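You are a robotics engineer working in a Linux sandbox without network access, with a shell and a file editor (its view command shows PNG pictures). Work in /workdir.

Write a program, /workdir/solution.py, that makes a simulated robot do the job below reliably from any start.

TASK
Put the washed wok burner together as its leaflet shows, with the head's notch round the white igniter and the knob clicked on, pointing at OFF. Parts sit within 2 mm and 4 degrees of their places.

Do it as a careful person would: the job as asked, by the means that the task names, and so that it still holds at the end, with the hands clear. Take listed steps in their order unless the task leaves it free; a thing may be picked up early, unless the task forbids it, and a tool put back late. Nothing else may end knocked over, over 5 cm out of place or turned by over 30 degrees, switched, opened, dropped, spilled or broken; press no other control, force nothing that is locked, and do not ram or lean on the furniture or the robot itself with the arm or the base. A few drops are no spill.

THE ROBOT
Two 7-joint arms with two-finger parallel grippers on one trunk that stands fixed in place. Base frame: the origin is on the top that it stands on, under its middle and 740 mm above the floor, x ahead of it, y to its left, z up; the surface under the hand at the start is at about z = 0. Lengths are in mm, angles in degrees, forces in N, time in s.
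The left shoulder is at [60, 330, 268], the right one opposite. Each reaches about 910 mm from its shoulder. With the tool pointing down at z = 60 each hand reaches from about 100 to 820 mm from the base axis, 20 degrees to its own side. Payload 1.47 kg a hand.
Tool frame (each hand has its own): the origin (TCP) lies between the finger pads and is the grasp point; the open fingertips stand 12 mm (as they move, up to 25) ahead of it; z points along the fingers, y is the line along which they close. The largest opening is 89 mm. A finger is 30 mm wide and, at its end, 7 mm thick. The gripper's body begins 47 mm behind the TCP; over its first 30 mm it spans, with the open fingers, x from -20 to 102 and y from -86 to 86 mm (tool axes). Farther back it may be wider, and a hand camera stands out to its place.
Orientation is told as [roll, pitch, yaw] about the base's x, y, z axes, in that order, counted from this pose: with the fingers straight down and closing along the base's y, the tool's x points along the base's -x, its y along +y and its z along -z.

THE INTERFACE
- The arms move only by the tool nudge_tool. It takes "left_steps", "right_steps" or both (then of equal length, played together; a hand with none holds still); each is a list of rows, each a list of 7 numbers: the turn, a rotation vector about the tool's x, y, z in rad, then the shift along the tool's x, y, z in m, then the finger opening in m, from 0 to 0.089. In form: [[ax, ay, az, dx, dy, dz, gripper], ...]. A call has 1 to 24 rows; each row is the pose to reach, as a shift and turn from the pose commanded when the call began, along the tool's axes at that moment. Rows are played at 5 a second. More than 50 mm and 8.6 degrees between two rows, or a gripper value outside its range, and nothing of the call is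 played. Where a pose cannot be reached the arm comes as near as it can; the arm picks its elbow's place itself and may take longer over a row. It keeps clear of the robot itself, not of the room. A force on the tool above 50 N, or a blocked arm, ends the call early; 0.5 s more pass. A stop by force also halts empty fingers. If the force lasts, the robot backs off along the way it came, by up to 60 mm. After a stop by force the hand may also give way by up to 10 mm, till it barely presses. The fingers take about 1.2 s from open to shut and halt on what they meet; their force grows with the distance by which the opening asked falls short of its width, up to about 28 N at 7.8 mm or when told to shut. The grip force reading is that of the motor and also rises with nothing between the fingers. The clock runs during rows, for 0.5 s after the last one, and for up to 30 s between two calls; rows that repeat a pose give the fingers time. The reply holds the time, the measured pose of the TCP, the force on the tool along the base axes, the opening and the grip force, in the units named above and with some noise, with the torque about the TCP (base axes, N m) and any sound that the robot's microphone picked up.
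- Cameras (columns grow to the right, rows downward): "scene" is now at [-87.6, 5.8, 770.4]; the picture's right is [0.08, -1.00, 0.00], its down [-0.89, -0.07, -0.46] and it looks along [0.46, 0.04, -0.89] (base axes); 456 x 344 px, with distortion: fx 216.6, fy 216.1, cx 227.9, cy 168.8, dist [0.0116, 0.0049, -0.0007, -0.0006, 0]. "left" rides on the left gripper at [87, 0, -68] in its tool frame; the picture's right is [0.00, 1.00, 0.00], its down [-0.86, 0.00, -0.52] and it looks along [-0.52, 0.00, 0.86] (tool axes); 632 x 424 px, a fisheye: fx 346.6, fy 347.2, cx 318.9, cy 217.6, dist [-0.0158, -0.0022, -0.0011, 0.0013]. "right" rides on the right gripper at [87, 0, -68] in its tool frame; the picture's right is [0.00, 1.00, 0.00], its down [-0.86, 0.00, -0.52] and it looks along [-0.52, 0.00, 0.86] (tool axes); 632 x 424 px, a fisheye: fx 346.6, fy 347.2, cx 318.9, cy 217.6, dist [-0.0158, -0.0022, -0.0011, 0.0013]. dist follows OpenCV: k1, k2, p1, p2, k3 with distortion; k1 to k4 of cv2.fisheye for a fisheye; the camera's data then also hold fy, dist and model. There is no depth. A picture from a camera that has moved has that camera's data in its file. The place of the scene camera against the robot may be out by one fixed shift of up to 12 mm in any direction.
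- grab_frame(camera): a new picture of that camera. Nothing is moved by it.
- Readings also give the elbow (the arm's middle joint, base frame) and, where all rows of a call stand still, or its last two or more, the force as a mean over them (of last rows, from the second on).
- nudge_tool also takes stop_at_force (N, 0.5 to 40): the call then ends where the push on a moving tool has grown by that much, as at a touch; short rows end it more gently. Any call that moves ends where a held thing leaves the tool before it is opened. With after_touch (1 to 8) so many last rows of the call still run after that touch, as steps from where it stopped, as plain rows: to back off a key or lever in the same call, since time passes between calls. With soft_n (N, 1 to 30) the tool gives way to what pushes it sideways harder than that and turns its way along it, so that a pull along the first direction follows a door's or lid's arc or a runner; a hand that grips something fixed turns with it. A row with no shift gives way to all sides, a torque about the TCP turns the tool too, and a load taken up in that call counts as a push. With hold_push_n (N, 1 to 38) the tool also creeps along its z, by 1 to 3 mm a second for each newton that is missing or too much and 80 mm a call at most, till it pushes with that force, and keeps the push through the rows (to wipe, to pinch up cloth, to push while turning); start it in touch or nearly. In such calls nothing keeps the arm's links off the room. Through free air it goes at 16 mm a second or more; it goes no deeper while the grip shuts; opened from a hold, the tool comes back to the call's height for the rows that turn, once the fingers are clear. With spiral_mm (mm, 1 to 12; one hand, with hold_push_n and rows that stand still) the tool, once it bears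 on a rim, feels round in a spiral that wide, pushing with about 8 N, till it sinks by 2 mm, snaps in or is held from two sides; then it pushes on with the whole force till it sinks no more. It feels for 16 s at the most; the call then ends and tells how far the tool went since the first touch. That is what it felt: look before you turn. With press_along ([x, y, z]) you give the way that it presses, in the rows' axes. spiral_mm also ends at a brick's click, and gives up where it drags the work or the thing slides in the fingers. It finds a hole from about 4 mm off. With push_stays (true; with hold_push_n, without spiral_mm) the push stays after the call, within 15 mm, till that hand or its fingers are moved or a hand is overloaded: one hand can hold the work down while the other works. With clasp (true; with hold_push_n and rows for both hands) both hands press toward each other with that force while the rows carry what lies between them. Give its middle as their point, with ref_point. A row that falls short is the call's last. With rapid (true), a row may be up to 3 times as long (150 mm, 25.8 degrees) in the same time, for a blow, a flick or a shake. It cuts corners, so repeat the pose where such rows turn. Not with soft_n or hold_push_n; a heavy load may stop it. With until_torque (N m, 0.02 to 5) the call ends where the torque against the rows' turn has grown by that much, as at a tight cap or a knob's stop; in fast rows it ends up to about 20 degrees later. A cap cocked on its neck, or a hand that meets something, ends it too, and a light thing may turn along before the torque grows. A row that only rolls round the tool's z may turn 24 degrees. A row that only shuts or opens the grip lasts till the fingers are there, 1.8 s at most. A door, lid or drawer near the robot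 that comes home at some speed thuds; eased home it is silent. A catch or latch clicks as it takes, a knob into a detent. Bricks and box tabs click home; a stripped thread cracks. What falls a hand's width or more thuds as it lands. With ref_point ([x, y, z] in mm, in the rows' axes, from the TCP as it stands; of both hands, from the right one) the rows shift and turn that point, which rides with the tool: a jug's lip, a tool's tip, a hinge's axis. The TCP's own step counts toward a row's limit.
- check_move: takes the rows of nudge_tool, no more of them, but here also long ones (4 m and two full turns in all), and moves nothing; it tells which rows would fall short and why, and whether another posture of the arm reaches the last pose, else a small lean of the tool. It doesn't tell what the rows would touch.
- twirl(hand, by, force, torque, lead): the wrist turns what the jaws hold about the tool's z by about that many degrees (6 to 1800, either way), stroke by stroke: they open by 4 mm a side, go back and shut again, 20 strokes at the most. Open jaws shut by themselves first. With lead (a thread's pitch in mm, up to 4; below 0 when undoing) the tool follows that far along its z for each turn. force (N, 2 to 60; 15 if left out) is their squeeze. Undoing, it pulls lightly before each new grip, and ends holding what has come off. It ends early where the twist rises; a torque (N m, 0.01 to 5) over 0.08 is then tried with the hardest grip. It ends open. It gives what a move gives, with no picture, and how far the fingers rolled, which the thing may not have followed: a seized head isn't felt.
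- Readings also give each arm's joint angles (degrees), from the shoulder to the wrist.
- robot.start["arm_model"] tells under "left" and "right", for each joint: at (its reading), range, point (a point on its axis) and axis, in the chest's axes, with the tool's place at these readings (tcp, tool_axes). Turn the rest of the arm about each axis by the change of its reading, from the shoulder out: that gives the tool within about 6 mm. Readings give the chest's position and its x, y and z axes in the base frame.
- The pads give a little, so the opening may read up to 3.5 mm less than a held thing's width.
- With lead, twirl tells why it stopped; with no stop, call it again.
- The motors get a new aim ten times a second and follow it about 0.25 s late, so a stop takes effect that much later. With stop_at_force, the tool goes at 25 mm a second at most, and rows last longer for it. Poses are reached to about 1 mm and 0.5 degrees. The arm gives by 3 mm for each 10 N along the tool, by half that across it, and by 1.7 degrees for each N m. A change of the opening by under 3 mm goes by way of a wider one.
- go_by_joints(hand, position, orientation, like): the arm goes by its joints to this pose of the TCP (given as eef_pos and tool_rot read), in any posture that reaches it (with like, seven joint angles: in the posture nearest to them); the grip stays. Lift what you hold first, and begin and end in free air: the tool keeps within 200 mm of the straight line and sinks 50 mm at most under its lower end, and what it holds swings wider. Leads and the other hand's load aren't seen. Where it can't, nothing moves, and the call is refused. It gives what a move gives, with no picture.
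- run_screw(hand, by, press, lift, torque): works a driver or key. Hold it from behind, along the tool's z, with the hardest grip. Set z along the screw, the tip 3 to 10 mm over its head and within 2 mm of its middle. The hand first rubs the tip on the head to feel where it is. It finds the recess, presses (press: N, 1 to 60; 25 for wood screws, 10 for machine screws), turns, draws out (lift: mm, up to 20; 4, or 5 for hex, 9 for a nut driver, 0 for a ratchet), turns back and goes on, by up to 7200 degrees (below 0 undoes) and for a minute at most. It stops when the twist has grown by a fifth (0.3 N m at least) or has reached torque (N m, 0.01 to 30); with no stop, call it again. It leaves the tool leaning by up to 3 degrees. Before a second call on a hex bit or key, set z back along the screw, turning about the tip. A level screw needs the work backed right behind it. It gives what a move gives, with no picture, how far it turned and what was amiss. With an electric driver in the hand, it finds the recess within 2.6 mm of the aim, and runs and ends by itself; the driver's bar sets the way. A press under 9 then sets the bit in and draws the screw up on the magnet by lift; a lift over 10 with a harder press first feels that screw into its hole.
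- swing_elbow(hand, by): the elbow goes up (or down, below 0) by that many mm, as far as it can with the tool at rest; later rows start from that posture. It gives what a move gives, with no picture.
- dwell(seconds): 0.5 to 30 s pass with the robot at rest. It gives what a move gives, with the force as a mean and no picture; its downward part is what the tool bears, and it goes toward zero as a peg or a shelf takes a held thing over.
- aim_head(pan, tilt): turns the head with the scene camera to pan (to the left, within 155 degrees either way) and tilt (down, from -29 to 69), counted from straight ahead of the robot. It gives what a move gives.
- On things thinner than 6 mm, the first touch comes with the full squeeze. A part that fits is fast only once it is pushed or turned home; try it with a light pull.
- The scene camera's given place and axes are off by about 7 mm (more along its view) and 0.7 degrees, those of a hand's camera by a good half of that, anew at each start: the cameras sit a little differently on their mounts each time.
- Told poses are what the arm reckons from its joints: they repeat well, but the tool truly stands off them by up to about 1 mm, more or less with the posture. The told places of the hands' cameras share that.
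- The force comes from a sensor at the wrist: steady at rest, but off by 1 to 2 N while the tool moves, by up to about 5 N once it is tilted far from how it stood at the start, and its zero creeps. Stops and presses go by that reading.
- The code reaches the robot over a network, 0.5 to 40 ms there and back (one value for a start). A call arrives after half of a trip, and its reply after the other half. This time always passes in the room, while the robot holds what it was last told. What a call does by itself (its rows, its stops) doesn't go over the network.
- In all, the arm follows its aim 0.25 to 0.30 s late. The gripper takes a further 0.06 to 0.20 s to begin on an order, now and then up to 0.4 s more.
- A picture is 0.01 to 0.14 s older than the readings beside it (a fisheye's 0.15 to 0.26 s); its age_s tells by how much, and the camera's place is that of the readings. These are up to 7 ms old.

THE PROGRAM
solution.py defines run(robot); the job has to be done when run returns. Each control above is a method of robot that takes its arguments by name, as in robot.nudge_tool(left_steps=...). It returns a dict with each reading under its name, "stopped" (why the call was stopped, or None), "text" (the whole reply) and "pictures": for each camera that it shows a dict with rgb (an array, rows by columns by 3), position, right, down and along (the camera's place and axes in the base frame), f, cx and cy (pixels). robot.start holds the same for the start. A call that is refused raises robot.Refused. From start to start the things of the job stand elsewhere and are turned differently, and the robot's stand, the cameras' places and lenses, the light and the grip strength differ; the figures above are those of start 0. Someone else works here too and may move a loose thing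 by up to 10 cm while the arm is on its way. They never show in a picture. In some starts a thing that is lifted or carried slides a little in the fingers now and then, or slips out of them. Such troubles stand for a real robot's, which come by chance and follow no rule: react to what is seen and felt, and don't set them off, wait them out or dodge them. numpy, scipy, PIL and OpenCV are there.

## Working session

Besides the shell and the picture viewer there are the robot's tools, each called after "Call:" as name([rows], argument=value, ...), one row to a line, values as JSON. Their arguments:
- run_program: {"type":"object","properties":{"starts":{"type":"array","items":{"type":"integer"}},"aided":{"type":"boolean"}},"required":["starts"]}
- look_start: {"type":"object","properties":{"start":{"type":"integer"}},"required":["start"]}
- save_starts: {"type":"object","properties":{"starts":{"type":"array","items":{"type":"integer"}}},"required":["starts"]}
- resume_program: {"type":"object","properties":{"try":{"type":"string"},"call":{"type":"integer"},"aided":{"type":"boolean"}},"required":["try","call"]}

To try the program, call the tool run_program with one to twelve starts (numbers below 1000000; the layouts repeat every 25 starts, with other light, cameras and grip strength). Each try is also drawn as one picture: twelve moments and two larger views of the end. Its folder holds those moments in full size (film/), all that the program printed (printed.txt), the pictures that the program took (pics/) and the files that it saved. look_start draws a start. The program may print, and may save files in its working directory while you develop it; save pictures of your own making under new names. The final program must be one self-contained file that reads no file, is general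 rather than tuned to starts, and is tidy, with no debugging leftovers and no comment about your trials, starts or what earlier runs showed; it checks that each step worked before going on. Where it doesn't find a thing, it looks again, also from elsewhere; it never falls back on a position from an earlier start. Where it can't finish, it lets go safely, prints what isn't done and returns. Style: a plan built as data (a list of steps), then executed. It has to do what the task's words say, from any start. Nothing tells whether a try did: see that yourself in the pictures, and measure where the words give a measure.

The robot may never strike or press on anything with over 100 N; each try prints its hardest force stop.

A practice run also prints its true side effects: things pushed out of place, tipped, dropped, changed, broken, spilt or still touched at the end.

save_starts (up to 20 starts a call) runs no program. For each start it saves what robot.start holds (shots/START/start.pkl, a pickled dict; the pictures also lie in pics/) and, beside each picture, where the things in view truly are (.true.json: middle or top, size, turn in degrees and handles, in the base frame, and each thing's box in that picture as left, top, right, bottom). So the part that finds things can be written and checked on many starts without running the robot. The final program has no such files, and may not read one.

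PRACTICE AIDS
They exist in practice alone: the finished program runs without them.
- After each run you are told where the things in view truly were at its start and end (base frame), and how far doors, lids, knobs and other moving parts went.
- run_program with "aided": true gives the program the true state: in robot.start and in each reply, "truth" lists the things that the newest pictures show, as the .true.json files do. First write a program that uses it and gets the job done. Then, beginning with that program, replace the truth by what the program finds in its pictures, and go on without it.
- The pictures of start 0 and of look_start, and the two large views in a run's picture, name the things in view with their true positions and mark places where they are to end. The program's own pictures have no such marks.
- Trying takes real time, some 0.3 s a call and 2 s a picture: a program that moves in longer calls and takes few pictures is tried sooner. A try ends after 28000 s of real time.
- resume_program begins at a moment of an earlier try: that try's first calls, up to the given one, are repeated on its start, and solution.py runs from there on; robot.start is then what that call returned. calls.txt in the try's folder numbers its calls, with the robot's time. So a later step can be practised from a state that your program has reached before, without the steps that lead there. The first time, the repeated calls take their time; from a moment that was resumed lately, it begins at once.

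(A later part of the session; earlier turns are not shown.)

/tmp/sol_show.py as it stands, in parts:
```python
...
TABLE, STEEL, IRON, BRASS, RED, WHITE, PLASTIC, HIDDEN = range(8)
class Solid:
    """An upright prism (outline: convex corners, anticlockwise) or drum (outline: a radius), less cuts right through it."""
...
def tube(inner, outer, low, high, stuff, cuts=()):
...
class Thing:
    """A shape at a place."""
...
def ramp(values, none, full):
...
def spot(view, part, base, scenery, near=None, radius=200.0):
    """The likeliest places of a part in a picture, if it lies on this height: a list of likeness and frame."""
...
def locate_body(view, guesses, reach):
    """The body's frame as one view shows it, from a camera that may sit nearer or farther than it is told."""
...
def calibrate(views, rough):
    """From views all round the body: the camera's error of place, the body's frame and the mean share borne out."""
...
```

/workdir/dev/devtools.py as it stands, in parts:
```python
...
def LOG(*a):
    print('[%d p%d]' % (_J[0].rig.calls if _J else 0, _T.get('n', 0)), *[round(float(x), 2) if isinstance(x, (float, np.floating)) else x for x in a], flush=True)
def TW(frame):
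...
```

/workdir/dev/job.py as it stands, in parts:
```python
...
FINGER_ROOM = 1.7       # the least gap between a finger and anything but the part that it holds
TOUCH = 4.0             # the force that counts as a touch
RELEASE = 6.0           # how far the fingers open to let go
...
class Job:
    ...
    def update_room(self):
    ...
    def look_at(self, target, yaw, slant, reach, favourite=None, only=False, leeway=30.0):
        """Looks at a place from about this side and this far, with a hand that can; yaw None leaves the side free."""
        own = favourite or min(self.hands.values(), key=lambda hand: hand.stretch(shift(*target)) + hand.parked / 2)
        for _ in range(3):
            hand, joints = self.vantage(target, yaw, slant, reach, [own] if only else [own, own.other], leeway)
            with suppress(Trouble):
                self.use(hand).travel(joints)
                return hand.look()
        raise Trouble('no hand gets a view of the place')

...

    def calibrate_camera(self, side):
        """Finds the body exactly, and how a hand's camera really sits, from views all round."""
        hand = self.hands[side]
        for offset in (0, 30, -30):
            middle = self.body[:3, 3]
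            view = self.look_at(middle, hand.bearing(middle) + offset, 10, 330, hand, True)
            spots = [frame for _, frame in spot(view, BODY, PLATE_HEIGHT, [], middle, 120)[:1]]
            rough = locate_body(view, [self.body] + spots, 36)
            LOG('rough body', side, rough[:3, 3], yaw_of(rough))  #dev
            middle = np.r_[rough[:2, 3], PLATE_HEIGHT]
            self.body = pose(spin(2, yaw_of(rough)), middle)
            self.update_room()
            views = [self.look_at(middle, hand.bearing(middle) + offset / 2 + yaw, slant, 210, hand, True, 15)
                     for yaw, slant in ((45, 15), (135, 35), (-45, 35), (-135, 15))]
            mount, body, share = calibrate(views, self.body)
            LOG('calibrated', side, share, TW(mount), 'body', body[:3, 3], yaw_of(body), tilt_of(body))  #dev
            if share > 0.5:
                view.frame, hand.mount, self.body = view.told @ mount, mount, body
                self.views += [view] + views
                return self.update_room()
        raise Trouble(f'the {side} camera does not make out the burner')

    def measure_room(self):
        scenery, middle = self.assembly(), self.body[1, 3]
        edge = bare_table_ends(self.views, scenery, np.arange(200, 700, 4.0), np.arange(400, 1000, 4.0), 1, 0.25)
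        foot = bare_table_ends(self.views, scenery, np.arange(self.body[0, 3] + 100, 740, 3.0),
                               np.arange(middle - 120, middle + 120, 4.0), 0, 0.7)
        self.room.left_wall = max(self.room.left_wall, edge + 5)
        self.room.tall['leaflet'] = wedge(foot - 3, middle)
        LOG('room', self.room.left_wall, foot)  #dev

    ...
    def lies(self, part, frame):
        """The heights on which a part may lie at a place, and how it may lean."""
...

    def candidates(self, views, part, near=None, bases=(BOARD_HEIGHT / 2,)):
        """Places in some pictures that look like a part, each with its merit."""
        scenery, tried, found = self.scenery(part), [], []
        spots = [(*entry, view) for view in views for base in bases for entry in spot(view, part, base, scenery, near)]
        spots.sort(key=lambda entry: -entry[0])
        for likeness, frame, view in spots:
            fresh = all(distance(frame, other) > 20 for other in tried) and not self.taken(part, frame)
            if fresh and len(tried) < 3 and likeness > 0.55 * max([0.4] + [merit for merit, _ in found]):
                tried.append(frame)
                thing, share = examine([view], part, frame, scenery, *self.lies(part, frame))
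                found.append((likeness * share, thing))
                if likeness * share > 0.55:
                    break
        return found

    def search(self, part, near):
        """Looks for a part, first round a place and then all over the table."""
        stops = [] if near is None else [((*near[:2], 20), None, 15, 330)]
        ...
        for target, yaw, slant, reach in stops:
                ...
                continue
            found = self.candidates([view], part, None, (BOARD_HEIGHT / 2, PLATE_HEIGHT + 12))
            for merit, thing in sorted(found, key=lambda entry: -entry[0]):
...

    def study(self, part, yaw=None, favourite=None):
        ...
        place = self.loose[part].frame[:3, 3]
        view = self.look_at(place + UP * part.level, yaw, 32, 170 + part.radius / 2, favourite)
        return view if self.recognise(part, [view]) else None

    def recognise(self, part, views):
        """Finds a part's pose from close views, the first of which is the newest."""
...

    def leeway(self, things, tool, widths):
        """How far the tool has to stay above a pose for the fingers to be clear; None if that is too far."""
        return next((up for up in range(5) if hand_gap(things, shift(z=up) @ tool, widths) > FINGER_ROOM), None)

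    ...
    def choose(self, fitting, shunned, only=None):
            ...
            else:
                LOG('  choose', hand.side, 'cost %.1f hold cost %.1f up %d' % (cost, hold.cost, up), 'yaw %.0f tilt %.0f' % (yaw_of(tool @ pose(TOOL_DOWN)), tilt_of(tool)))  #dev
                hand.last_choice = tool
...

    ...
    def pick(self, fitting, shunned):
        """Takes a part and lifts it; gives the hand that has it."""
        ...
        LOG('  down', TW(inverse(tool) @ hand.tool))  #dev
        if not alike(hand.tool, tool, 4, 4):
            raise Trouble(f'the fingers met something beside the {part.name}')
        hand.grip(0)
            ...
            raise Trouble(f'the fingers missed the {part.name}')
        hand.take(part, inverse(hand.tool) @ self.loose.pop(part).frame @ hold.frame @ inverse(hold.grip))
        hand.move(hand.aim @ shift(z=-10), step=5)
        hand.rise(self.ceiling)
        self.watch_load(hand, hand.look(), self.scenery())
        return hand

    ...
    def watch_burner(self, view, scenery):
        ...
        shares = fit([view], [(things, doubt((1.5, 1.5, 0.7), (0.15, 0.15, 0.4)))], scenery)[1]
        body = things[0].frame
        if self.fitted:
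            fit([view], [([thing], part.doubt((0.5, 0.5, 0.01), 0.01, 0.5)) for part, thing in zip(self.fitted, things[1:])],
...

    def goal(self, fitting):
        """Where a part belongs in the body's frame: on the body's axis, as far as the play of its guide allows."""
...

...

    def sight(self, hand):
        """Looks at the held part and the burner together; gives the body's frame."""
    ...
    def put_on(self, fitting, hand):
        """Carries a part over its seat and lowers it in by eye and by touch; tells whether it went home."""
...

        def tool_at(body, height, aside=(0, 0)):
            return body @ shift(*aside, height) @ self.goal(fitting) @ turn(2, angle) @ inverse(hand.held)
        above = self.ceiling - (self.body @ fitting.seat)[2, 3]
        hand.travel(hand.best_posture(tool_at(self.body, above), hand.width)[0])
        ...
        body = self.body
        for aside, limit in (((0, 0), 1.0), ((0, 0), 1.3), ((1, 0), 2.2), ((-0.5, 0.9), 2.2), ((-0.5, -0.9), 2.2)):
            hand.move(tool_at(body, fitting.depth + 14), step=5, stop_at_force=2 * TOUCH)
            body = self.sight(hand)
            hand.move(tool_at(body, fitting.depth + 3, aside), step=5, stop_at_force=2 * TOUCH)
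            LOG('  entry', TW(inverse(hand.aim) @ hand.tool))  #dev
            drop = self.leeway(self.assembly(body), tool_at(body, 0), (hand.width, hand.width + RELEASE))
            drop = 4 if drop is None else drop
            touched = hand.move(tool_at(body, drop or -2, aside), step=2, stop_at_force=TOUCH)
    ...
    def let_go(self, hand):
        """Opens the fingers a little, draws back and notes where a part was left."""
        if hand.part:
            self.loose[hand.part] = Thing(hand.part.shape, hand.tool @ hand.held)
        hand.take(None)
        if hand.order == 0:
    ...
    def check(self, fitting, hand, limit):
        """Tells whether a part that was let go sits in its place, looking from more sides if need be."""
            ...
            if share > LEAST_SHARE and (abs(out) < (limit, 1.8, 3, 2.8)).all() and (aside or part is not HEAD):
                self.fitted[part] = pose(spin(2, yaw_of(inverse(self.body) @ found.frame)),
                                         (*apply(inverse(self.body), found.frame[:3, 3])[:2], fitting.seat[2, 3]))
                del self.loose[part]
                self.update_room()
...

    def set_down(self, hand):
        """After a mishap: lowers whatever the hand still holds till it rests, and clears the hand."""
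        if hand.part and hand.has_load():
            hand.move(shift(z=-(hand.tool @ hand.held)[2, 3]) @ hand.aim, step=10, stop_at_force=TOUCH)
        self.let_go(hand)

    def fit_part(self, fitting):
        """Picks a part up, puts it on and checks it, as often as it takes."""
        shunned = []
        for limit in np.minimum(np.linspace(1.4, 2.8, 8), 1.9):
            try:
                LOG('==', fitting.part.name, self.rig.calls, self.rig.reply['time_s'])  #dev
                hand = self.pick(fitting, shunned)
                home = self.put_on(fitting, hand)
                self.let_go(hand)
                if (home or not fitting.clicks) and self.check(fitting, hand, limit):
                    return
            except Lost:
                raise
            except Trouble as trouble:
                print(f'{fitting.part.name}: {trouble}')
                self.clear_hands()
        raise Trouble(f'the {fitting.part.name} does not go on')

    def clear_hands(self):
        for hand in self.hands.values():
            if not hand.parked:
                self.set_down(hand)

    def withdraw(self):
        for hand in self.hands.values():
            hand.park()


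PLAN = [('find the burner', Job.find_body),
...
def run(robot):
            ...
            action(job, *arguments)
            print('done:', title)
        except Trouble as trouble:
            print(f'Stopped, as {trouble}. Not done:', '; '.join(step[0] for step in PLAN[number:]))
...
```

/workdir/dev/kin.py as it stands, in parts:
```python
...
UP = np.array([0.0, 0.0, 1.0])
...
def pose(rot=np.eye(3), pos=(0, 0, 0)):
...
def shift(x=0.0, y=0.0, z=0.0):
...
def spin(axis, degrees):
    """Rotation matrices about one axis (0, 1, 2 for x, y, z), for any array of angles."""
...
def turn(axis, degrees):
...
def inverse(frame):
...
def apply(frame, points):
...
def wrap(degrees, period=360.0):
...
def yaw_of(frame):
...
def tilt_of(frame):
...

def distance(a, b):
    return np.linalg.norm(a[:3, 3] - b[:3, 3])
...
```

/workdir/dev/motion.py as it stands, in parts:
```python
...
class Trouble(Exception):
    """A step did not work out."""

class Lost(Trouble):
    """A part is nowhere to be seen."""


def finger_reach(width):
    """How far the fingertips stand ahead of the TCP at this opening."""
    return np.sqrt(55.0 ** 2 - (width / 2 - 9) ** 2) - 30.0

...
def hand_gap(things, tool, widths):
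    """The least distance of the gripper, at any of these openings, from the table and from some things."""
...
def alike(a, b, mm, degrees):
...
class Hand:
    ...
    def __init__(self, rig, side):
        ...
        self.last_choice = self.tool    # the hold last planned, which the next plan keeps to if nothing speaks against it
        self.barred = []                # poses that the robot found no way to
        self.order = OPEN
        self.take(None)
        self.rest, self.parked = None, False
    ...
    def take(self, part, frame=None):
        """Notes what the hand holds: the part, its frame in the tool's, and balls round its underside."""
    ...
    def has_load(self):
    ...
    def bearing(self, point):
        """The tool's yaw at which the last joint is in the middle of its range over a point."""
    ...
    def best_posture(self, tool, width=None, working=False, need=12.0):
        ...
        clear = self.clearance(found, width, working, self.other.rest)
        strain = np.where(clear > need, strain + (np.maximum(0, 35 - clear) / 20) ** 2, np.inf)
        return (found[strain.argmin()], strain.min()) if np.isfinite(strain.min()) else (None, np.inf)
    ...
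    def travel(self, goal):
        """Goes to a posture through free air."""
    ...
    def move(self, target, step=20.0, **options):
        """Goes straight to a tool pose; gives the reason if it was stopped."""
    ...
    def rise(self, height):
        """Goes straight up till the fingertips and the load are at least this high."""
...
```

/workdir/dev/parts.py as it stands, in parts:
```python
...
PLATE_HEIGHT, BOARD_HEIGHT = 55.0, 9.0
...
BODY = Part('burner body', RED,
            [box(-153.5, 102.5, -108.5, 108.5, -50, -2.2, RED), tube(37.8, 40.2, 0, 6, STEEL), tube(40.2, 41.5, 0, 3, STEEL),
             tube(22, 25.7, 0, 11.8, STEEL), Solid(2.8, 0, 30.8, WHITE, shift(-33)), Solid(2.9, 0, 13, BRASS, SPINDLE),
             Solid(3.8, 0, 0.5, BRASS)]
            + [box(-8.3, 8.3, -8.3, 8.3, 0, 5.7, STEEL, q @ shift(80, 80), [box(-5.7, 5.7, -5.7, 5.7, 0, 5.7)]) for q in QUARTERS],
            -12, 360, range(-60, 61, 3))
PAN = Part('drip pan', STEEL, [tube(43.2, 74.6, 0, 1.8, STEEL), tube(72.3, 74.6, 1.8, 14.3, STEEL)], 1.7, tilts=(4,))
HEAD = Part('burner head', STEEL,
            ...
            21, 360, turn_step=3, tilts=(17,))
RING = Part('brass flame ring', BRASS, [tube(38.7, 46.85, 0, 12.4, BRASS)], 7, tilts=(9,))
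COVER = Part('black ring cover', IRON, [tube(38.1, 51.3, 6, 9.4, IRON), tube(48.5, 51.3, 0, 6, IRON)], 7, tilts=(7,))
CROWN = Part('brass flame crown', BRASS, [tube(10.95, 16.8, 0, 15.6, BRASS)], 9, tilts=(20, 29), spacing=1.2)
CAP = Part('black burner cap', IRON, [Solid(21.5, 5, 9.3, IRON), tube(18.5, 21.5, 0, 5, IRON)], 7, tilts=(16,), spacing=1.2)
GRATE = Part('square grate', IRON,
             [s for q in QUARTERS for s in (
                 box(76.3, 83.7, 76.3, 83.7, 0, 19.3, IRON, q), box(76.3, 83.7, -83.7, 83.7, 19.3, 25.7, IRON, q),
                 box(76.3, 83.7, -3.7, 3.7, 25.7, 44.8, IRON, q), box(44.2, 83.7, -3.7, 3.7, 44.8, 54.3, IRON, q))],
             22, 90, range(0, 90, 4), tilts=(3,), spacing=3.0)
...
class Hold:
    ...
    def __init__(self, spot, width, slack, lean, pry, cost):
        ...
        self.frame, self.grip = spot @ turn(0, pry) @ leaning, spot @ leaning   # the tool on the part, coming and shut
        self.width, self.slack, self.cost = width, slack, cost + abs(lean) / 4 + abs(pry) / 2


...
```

```bash
cd /workdir; python3 - <<'E'
def sub(path, pairs):
    s=open(path).read()
    for a,b in pairs:
        assert s.count(a)==1,(path,a,s.count(a))
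        s=s.replace(a,b)
    open(path,'w').write(s)

sub('dev/parts.py',[
("tube(72.3, 74.6, 1.8, 14.3, STEEL)","tube(72.3, 74.6, 1.8, 14.7, STEEL)"),
("tube(38.7, 46.85, 0, 12.4, BRASS)","tube(38.7, 46.85, 0, 12.2, BRASS)"),
("tube(10.95, 16.8, 0, 15.6, BRASS)","tube(10.95, 16.8, 0, 15.4, BRASS)"),
("Solid(21.5, 5, 9.3, IRON)","Solid(21.5, 5, 8.4, IRON)"),
("        self.width, self.slack, self.cost = width, slack, cost + abs(lean) / 4 + abs(pry) / 2\n",
 "        self.height, self.width, self.slack = spot[2, 3], width, slack\n        self.cost = cost + abs(lean) / 4 + abs(pry) / 2\n"),
])
sub('dev/motion.py',[
("(np.maximum(0, 35 - clear) / 20) ** 2","(np.maximum(0, 35 - clear) / 9) ** 2"),
('''class Lost(Trouble):
    """A part is nowhere to be seen."""
''','''class Lost(Trouble):
    """A part is nowhere to be seen."""


class Moved(Trouble):
    """The burner is not where it stood."""
'''),
("        self.barred = []                # poses that the robot found no way to\n",
 "        self.barred = []                # poses that the robot found no way to\n        self.origin = None              # the posture in which the load was lifted\n"),
])
s=open('dev/job.py').read()
cal=s[s.index('    def calibrate_camera('):s.index('    def measure_room(')]
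goal=s[s.index('    def goal('):s.index('    def sight(')]
fitp=s[s.index('    def set_down('):s.index('    def clear_hands(')]
sub('dev/job.py',[
(cal,'''    def place_body(self, hand, aside=0):
        """Finds the body anew from high above where it was; gives the view."""
        middle = self.body[:3, 3]
        view = self.look_at(middle, hand.bearing(middle) + aside, 10, 330, hand, True)
        spots = [frame for _, frame in spot(view, BODY, PLATE_HEIGHT, [], middle, 120)[:1]]
        found = locate_body(view, [self.body] + spots, 36)
        LOG('rough body', hand.side, found[:3, 3], yaw_of(found))  #dev
        self.body = levelled(found, PLATE_HEIGHT)
        self.update_room()
        return view

    def calibrate_camera(self, side):
        """Finds the body exactly, and how a hand's camera really sits, from views all round."""
        hand = self.hands[side]
        for aside in (0, 30, -30):
            view, middle = self.place_body(hand, aside), self.body[:3, 3]
            views = [self.look_at(middle, hand.bearing(middle) + aside / 2 + yaw, slant, 210, hand, True, 15)
                     for yaw, slant in ((45, 15), (135, 35), (-45, 35), (-135, 15))]
            mount, body, share = calibrate(views, self.body)
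            LOG('calibrated', side, share, TW(mount), 'body', body[:3, 3], yaw_of(body), tilt_of(body))  #dev
            if share > 0.5:
                view.frame, hand.mount, self.body = view.told @ mount, mount, body
                self.views += [view] + views
                return self.update_room()
        raise Trouble(f'the {side} camera does not make out the burner')

'''),
('''        spots = [(*entry, view) for view in views for base in bases for entry in spot(view, part, base, scenery, near)]
''','''        spots = [(likeness * ramp(distance(frame, self.body), 950, 650), frame, view)
                 for view in views for base in bases for likeness, frame in spot(view, part, base, scenery)]
'''),
('''    def candidates(self, views, part, near=None, bases=(BOARD_HEIGHT / 2,)):
        """Places in some pictures that look like a part, each with its merit."""''','''    def candidates(self, views, part, bases=(BOARD_HEIGHT / 2,)):
        """Places in some pictures that look like a part, each with its merit, which is less far from the burner."""'''),
("self.candidates([view], part, None, (BOARD_HEIGHT / 2, PLATE_HEIGHT + 12))","self.candidates([view], part, (BOARD_HEIGHT / 2, PLATE_HEIGHT + 12))"),
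('''        view = self.look_at(place + UP * part.level, yaw, 32, 170 + part.radius / 2, favourite)
        return view if self.recognise(part, [view]) else None
''','''        with suppress(Trouble):
            view = self.look_at(place + UP * part.level, yaw, 32, 170 + part.radius / 2, favourite)
            return view if self.recognise(part, [view]) else None
'''),
('''    def leeway(self, things, tool, widths):''','''    def leeway(self, things, tool, widths, room=FINGER_ROOM):'''),
('''        return next((up for up in range(5) if hand_gap(things, shift(z=up) @ tool, widths) > FINGER_ROOM), None)''',
 '''        return next((up for up in np.arange(0, 4.1, 0.5) if hand_gap(things, shift(z=up) @ tool, widths) > room), None)'''),
('''        if not alike(hand.tool, tool, 4, 4):
''','''        if not alike(hand.tool, tool, np.clip(part.height - hold.height - 4, 3, 7), 4):
'''),
('''        hand.rise(self.ceiling)
        self.watch_load''','''        hand.rise(self.ceiling)
        hand.origin = hand.joints
        self.watch_load'''),
('''        hand.take(part, inverse(hand.tool) @ self.loose.pop(part).frame @ hold.frame @ inverse(hold.grip))
''','''        hand.take(part, inverse(hand.tool) @ self.loose.pop(part).frame @ hold.frame @ inverse(hold.grip))
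        hand.origin = None
'''),
('''        body = things[0].frame
''','''        if shares[things[0]][0] < 0.2:
            raise Moved('the burner is not where it stood')
        body = things[0].frame
'''),
(goal,'''    def goal(self, fitting, pull=0.5):
        """Where a part goes in the body's frame: between its true place (pull 0) and the middle of its guide (1)."""
        host = self.fitted.get(fitting.host, np.eye(4))
        twist = wrap(yaw_of(host), 90) if fitting.host is GRATE else 0
        return shift(*pull * host[:2, 3]) @ fitting.seat @ turn(2, pull * twist)

    def misfit(self, fitting, frame):
        """How a part at this frame in the body's is out, from its place or its guide: sideways, up, by tilt and by turn."""
        period, offs = fitting.part.period, [inverse(self.goal(fitting, pull)) @ frame for pull in (0, 1)]
        return np.max([[np.hypot(*off[:2, 3]), off[2, 3], tilt_of(off), abs(wrap(yaw_of(off), period)) if period else 0]
                       for off in offs], 0)

'''),
('''        def tool_at(body, height, aside=(0, 0)):
            return body @ shift(*aside, height) @ self.goal(fitting) @ turn(2, angle) @ inverse(hand.held)
''','''        def tool_at(body, height, aside=(0, 0), pull=0.5):
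            return body @ shift(*aside, height) @ self.goal(fitting, pull) @ turn(2, angle) @ inverse(hand.held)
'''),
("(((0, 0), 1.0), ((0, 0), 1.3), ((1, 0), 2.2)","(((0, 0), 1.1), ((0, 0), 1.4), ((1, 0), 2.2)"),
("hand.move(tool_at(body, fitting.depth + 3, aside), step=5","hand.move(tool_at(body, fitting.depth + 3, aside, 1), step=5"),
("(hand.width, hand.width + RELEASE))\n            drop = 4","(hand.width, hand.width + RELEASE), 1.2)\n            drop = 4"),
('''            self.loose[hand.part] = Thing(hand.part.shape, hand.tool @ hand.held)
''','''            frame = hand.tool @ hand.held
            fall = max(0, frame[2, 3] - max(self.lies(hand.part, frame)[0]))
            self.loose[hand.part] = Thing(hand.part.shape, shift(z=-fall) @ frame)
'''),
('''                self.fitted[part] = pose(spin(2, yaw_of(inverse(self.body) @ found.frame)),
                                         (*apply(inverse(self.body), found.frame[:3, 3])[:2], fitting.seat[2, 3]))
''','''                self.fitted[part] = levelled(inverse(self.body) @ found.frame, fitting.seat[2, 3])
'''),
(fitp,'''    def set_down(self, hand):
        """After a mishap: takes back whatever the hand still holds, lowers it till it rests, and clears the hand."""
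        with suppress(Trouble):
            if hand.part and hand.has_load() and hand.origin is not None:
                hand.rise(self.ceiling)
                hand.travel(hand.origin)
        with suppress(Trouble):
            if hand.part and hand.has_load():
                hand.move(shift(z=-(hand.tool @ hand.held)[2, 3]) @ hand.aim, step=10, stop_at_force=TOUCH)
        self.let_go(hand)

    def fit_part(self, fitting):
        """Picks a part up, puts it on and checks it, as often as it takes."""
        shunned, limit = [], 1.5
        for _ in range(12):
            try:
                LOG('==', fitting.part.name, self.rig.calls, self.rig.reply['time_s'])  #dev
                hand = self.pick(fitting, shunned)
                home = self.put_on(fitting, hand)
                self.let_go(hand)
                if (home or not fitting.clicks) and self.check(fitting, hand, limit):
                    return
                limit = min(limit + 0.2, 1.9)
            except Lost:
                raise
            except Trouble as trouble:
                print(f'{fitting.part.name}: {trouble}')
                LOG('TROUBLE', trouble)  #dev
                self.clear_hands()
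                if isinstance(trouble, Moved):
                    self.place_body(hand)
        raise Trouble(f'the {fitting.part.name} does not go on')

'''),
("        except Trouble as trouble:\n            print(f'Stopped","        except (Trouble, robot.Refused) as trouble:\n            print(f'Stopped"),
("            with suppress(Trouble):\n                job.clear_hands()","            with suppress(Trouble, robot.Refused):\n                job.clear_hands()"),
("            print('done:', title)\n","            LOG('done:', title)  #dev\n"),
("'cost %.1f hold cost %.1f up %d'","'cost %.1f hold cost %.1f up %.1f'"),
])
sub('dev/kin.py',[('''def distance(a, b):''','''def levelled(frame, height):
    return pose(spin(2, yaw_of(frame)), (*frame[:2, 3], height))


def distance(a, b):''')])
sub('dev/devtools.py',[("for x in a], flush=True)","for x in a], flush=True, file=open('log.txt', 'a'))")])
E
tail -22 dev/job.py; python3 dev/build.py dev; python3 dev/t_plan.py 0 1 6 8 10 11 12 13 18 19
```

```text
PLAN = [('find the burner', Job.find_body),
        ('calibrate the left camera', Job.calibrate_camera, 'left'),
        ('calibrate the right camera', Job.calibrate_camera, 'right'),
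        ('find the parts', Job.survey),
        *[(f'put on the {fitting.part.name}', Job.fit_part, fitting) for fitting in FITTINGS],
        ('take the hands away', Job.withdraw)]


def run(robot):
    job = Job(robot)
    DEV(job)  #dev
    for number, (title, action, *arguments) in enumerate(PLAN):
        try:
            action(job, *arguments)
            LOG('done:', title)  #dev
        except (Trouble, robot.Refused) as trouble:
            print(f'Stopped, as {trouble}. Not done:', '; '.join(step[0] for step in PLAN[number:]))
            with suppress(Trouble, robot.Refused):
                job.clear_hands()
                job.withdraw()
            return
0 pan:r c0 s0.1 seat0.0 d0 0.2s | head:l(FAR) c3 s0.3 seat0.6 d0 0.3s | ring:l c0 s0.0 seat6.6 d3 1.2s | cover:r(FAR) c4 s0.0 seat5.9 d3 1.9s | crown:l c3 s0.5 seat2.4 d0 0.5s | cap:l c0 s0.1 seat3.7 d0 1.2s | grate:l c0 s0.0 seat0.6 d0 0.1s | ring:r c0 s0.0 seat2.6 d0 0.8s | knob:l(FAR) c3 s0.8 seat2.5 d0 0.2s
1 pan:r c0 s0.0 seat0.0 d0 0.2s | head:l(FAR) c0 s0.0 seat0.4 d0 0.2s | ring:l c0 s0.1 seat6.5 d3 1.4s | cover:r(FAR) c8 s0.2 seat5.9 d3 1.4s | crown:l c0 s0.0 seat2.1 d0 0.5s | cap:l c0 s1.4 seat3.7 d0 1.4s | grate:l c0 s0.0 seat0.6 d0 0.1s | ring:r c0 s0.1 seat2.6 d0 0.7s | knob:l(FAR) c0 s0.0 seat0.0 d0 0.0s
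6 pan:r c0 s0.0 seat0.0 d0 0.2s | head:l(FAR) c0 s0.1 seat0.9 d0 0.2s | ring:l c0 s0.4 seat6.6 d3 1.4s | cover:r(FAR) c0 s0.1 seat6.0 d3 2.1s | crown:r(FAR) c0 s0.0 seat2.1 d0 0.5s | cap:r(FAR) c0 s0.0 seat3.7 d0 1.8s | grate:l c0 s0.2 seat0.6 d0 0.1s | ring:r c0 s0.0 seat2.7 d0 0.7s | knob:l(FAR) c0 s1.6 seat1.4 d0 0.1s
8 pan:r c0 s0.1 seat0.0 d0 0.2s | head:r c6 s0.4 seat0.7 d0 0.3s | ring:l c0 s0.6 seat6.5 d3 1.3s | cover:r(FAR) c0 s0.0 seat6.0 d3 2.2s | crown:l c0 s0.0 seat2.2 d0 0.7s | cap:l c0 s0.0 seat3.7 d0 1.0s | grate:l c0 s0.0 seat0.6 d0 0.1s | ring:r c0 s0.1 seat2.7 d0 0.7s | knob:r c0 s0.5 seat0.1 d0 0.0s
10 pan:r c0 s0.0 seat0.0 d0 0.2s | head:r c3 s0.1 seat0.4 d0 0.3s | ring:l c0 s0.1 seat6.5 d3 1.5s | cover:l c0 s0.1 seat5.9 d3 1.5s | crown:r(FAR) c0 s0.0 seat2.1 d0 0.6s | cap:l c0 s0.0 seat5.5 d0 1.2s | grate:l c0 s0.0 seat0.6 d0 0.1s | ring:r c0 s0.0 seat2.6 d0 0.8s | knob:r c3 s3.7 seat0.6 d0 0.2s
11 pan:r c0 s0.1 seat0.0 d0 0.2s | head:l(FAR) c0 s0.2 seat0.7 d0 0.2s | ring:l c0 s0.0 seat6.5 d3 1.4s | cover:r(FAR) c0 s0.4 seat5.9 d3 2.3s | crown:r(FAR) c0 s1.2 seat2.1 d0 1.3s | cap:l c0 s0.0 seat3.6 d0 1.1s | grate:l c0 s0.0 seat0.6 d0 0.1s | ring:r c0 s0.3 seat2.6 d0 0.7s | knob:r c0 s1.2 seat0.2 d0 0.0s
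12 pan:r c0 s0.1 seat0.0 d0 0.2s | head:r c0 s0.4 seat0.2 d0 0.1s | ring:l c0 s0.3 seat6.5 d3 1.5s | cover:l c0 s0.0 seat5.9 d3 2.3s | crown:l c0 s0.5 seat2.1 d0 0.9s | cap:l c0 s0.0 seat3.7 d0 1.0s | grate:l c0 s0.0 seat0.6 d0 0.1s | ring:r c0 s0.0 seat2.6 d0 0.8s | knob:l(FAR) c3 s0.6 seat0.4 d0 0.1s
13 pan:r c0 s0.0 seat0.0 d0 0.2s | head:l(FAR) c0 s0.4 seat1.8 d0 0.1s | ring:l c0 s0.3 seat6.5 d3 1.2s | cover:r(FAR) c0 s0.1 seat6.0 d3 2.0s | crown:l c0 s0.1 seat2.2 d0 0.5s | cap:l c0 s0.0 seat3.7 d0 1.1s | grate:l c0 s0.0 seat0.6 d0 0.1s | ring:r c0 s0.0 seat2.6 d0 0.7s | knob:l(FAR) c3 s0.4 seat0.4 d0 0.1s
18 pan:r c0 s0.0 seat0.0 d0 0.2s | head:l(FAR) c3 s0.2 seat0.6 d0 0.3s | ring:l c0 s0.1 seat6.5 d3 1.3s | cover:r(FAR) c0 s0.2 seat5.9 d3 2.0s | crown:l c0 s0.0 seat2.1 d0 0.5s | cap:l c0 s0.0 seat3.7 d0 0.7s | grate:l c0 s0.0 seat0.6 d0 0.1s | ring:r c0 s0.0 seat2.6 d0 0.8s | knob:r c0 s0.9 seat0.1 d0 0.0s
19 pan:r c0 s0.1 seat0.0 d0 0.2s | head:l(FAR) c0 s0.0 seat0.4 d0 0.2s | ring:l c0 s0.4 seat6.5 d3 1.4s | cover:l c0 s1.2 seat5.9 d3 2.3s | crown:l c0 s1.3 seat2.1 d0 0.8s | cap:l c0 s0.1 seat3.7 d0 1.1s | grate:l c0 s0.0 seat0.6 d0 0.1s | ring:r c0 s0.1 seat2.6 d0 1.0s | knob:l(FAR) c0 s0.0 seat0.0 d0 0.0s
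```

```bash
cd /workdir; grep -h "  burner \[" runs/014_*/printed.txt | sed -e 's/.*burner \[ *//' -e 's/[] ].*//' | sort -n | head -5 | tr '\n' ' '; rm -rf runs/00[2-9]_* runs/01[0-2]_*; df -h . | tail -1
```

```text
0.36 0.39 0.45 0.48 0.48 /dev/vda        252G  2.7G   79G   4% /
```

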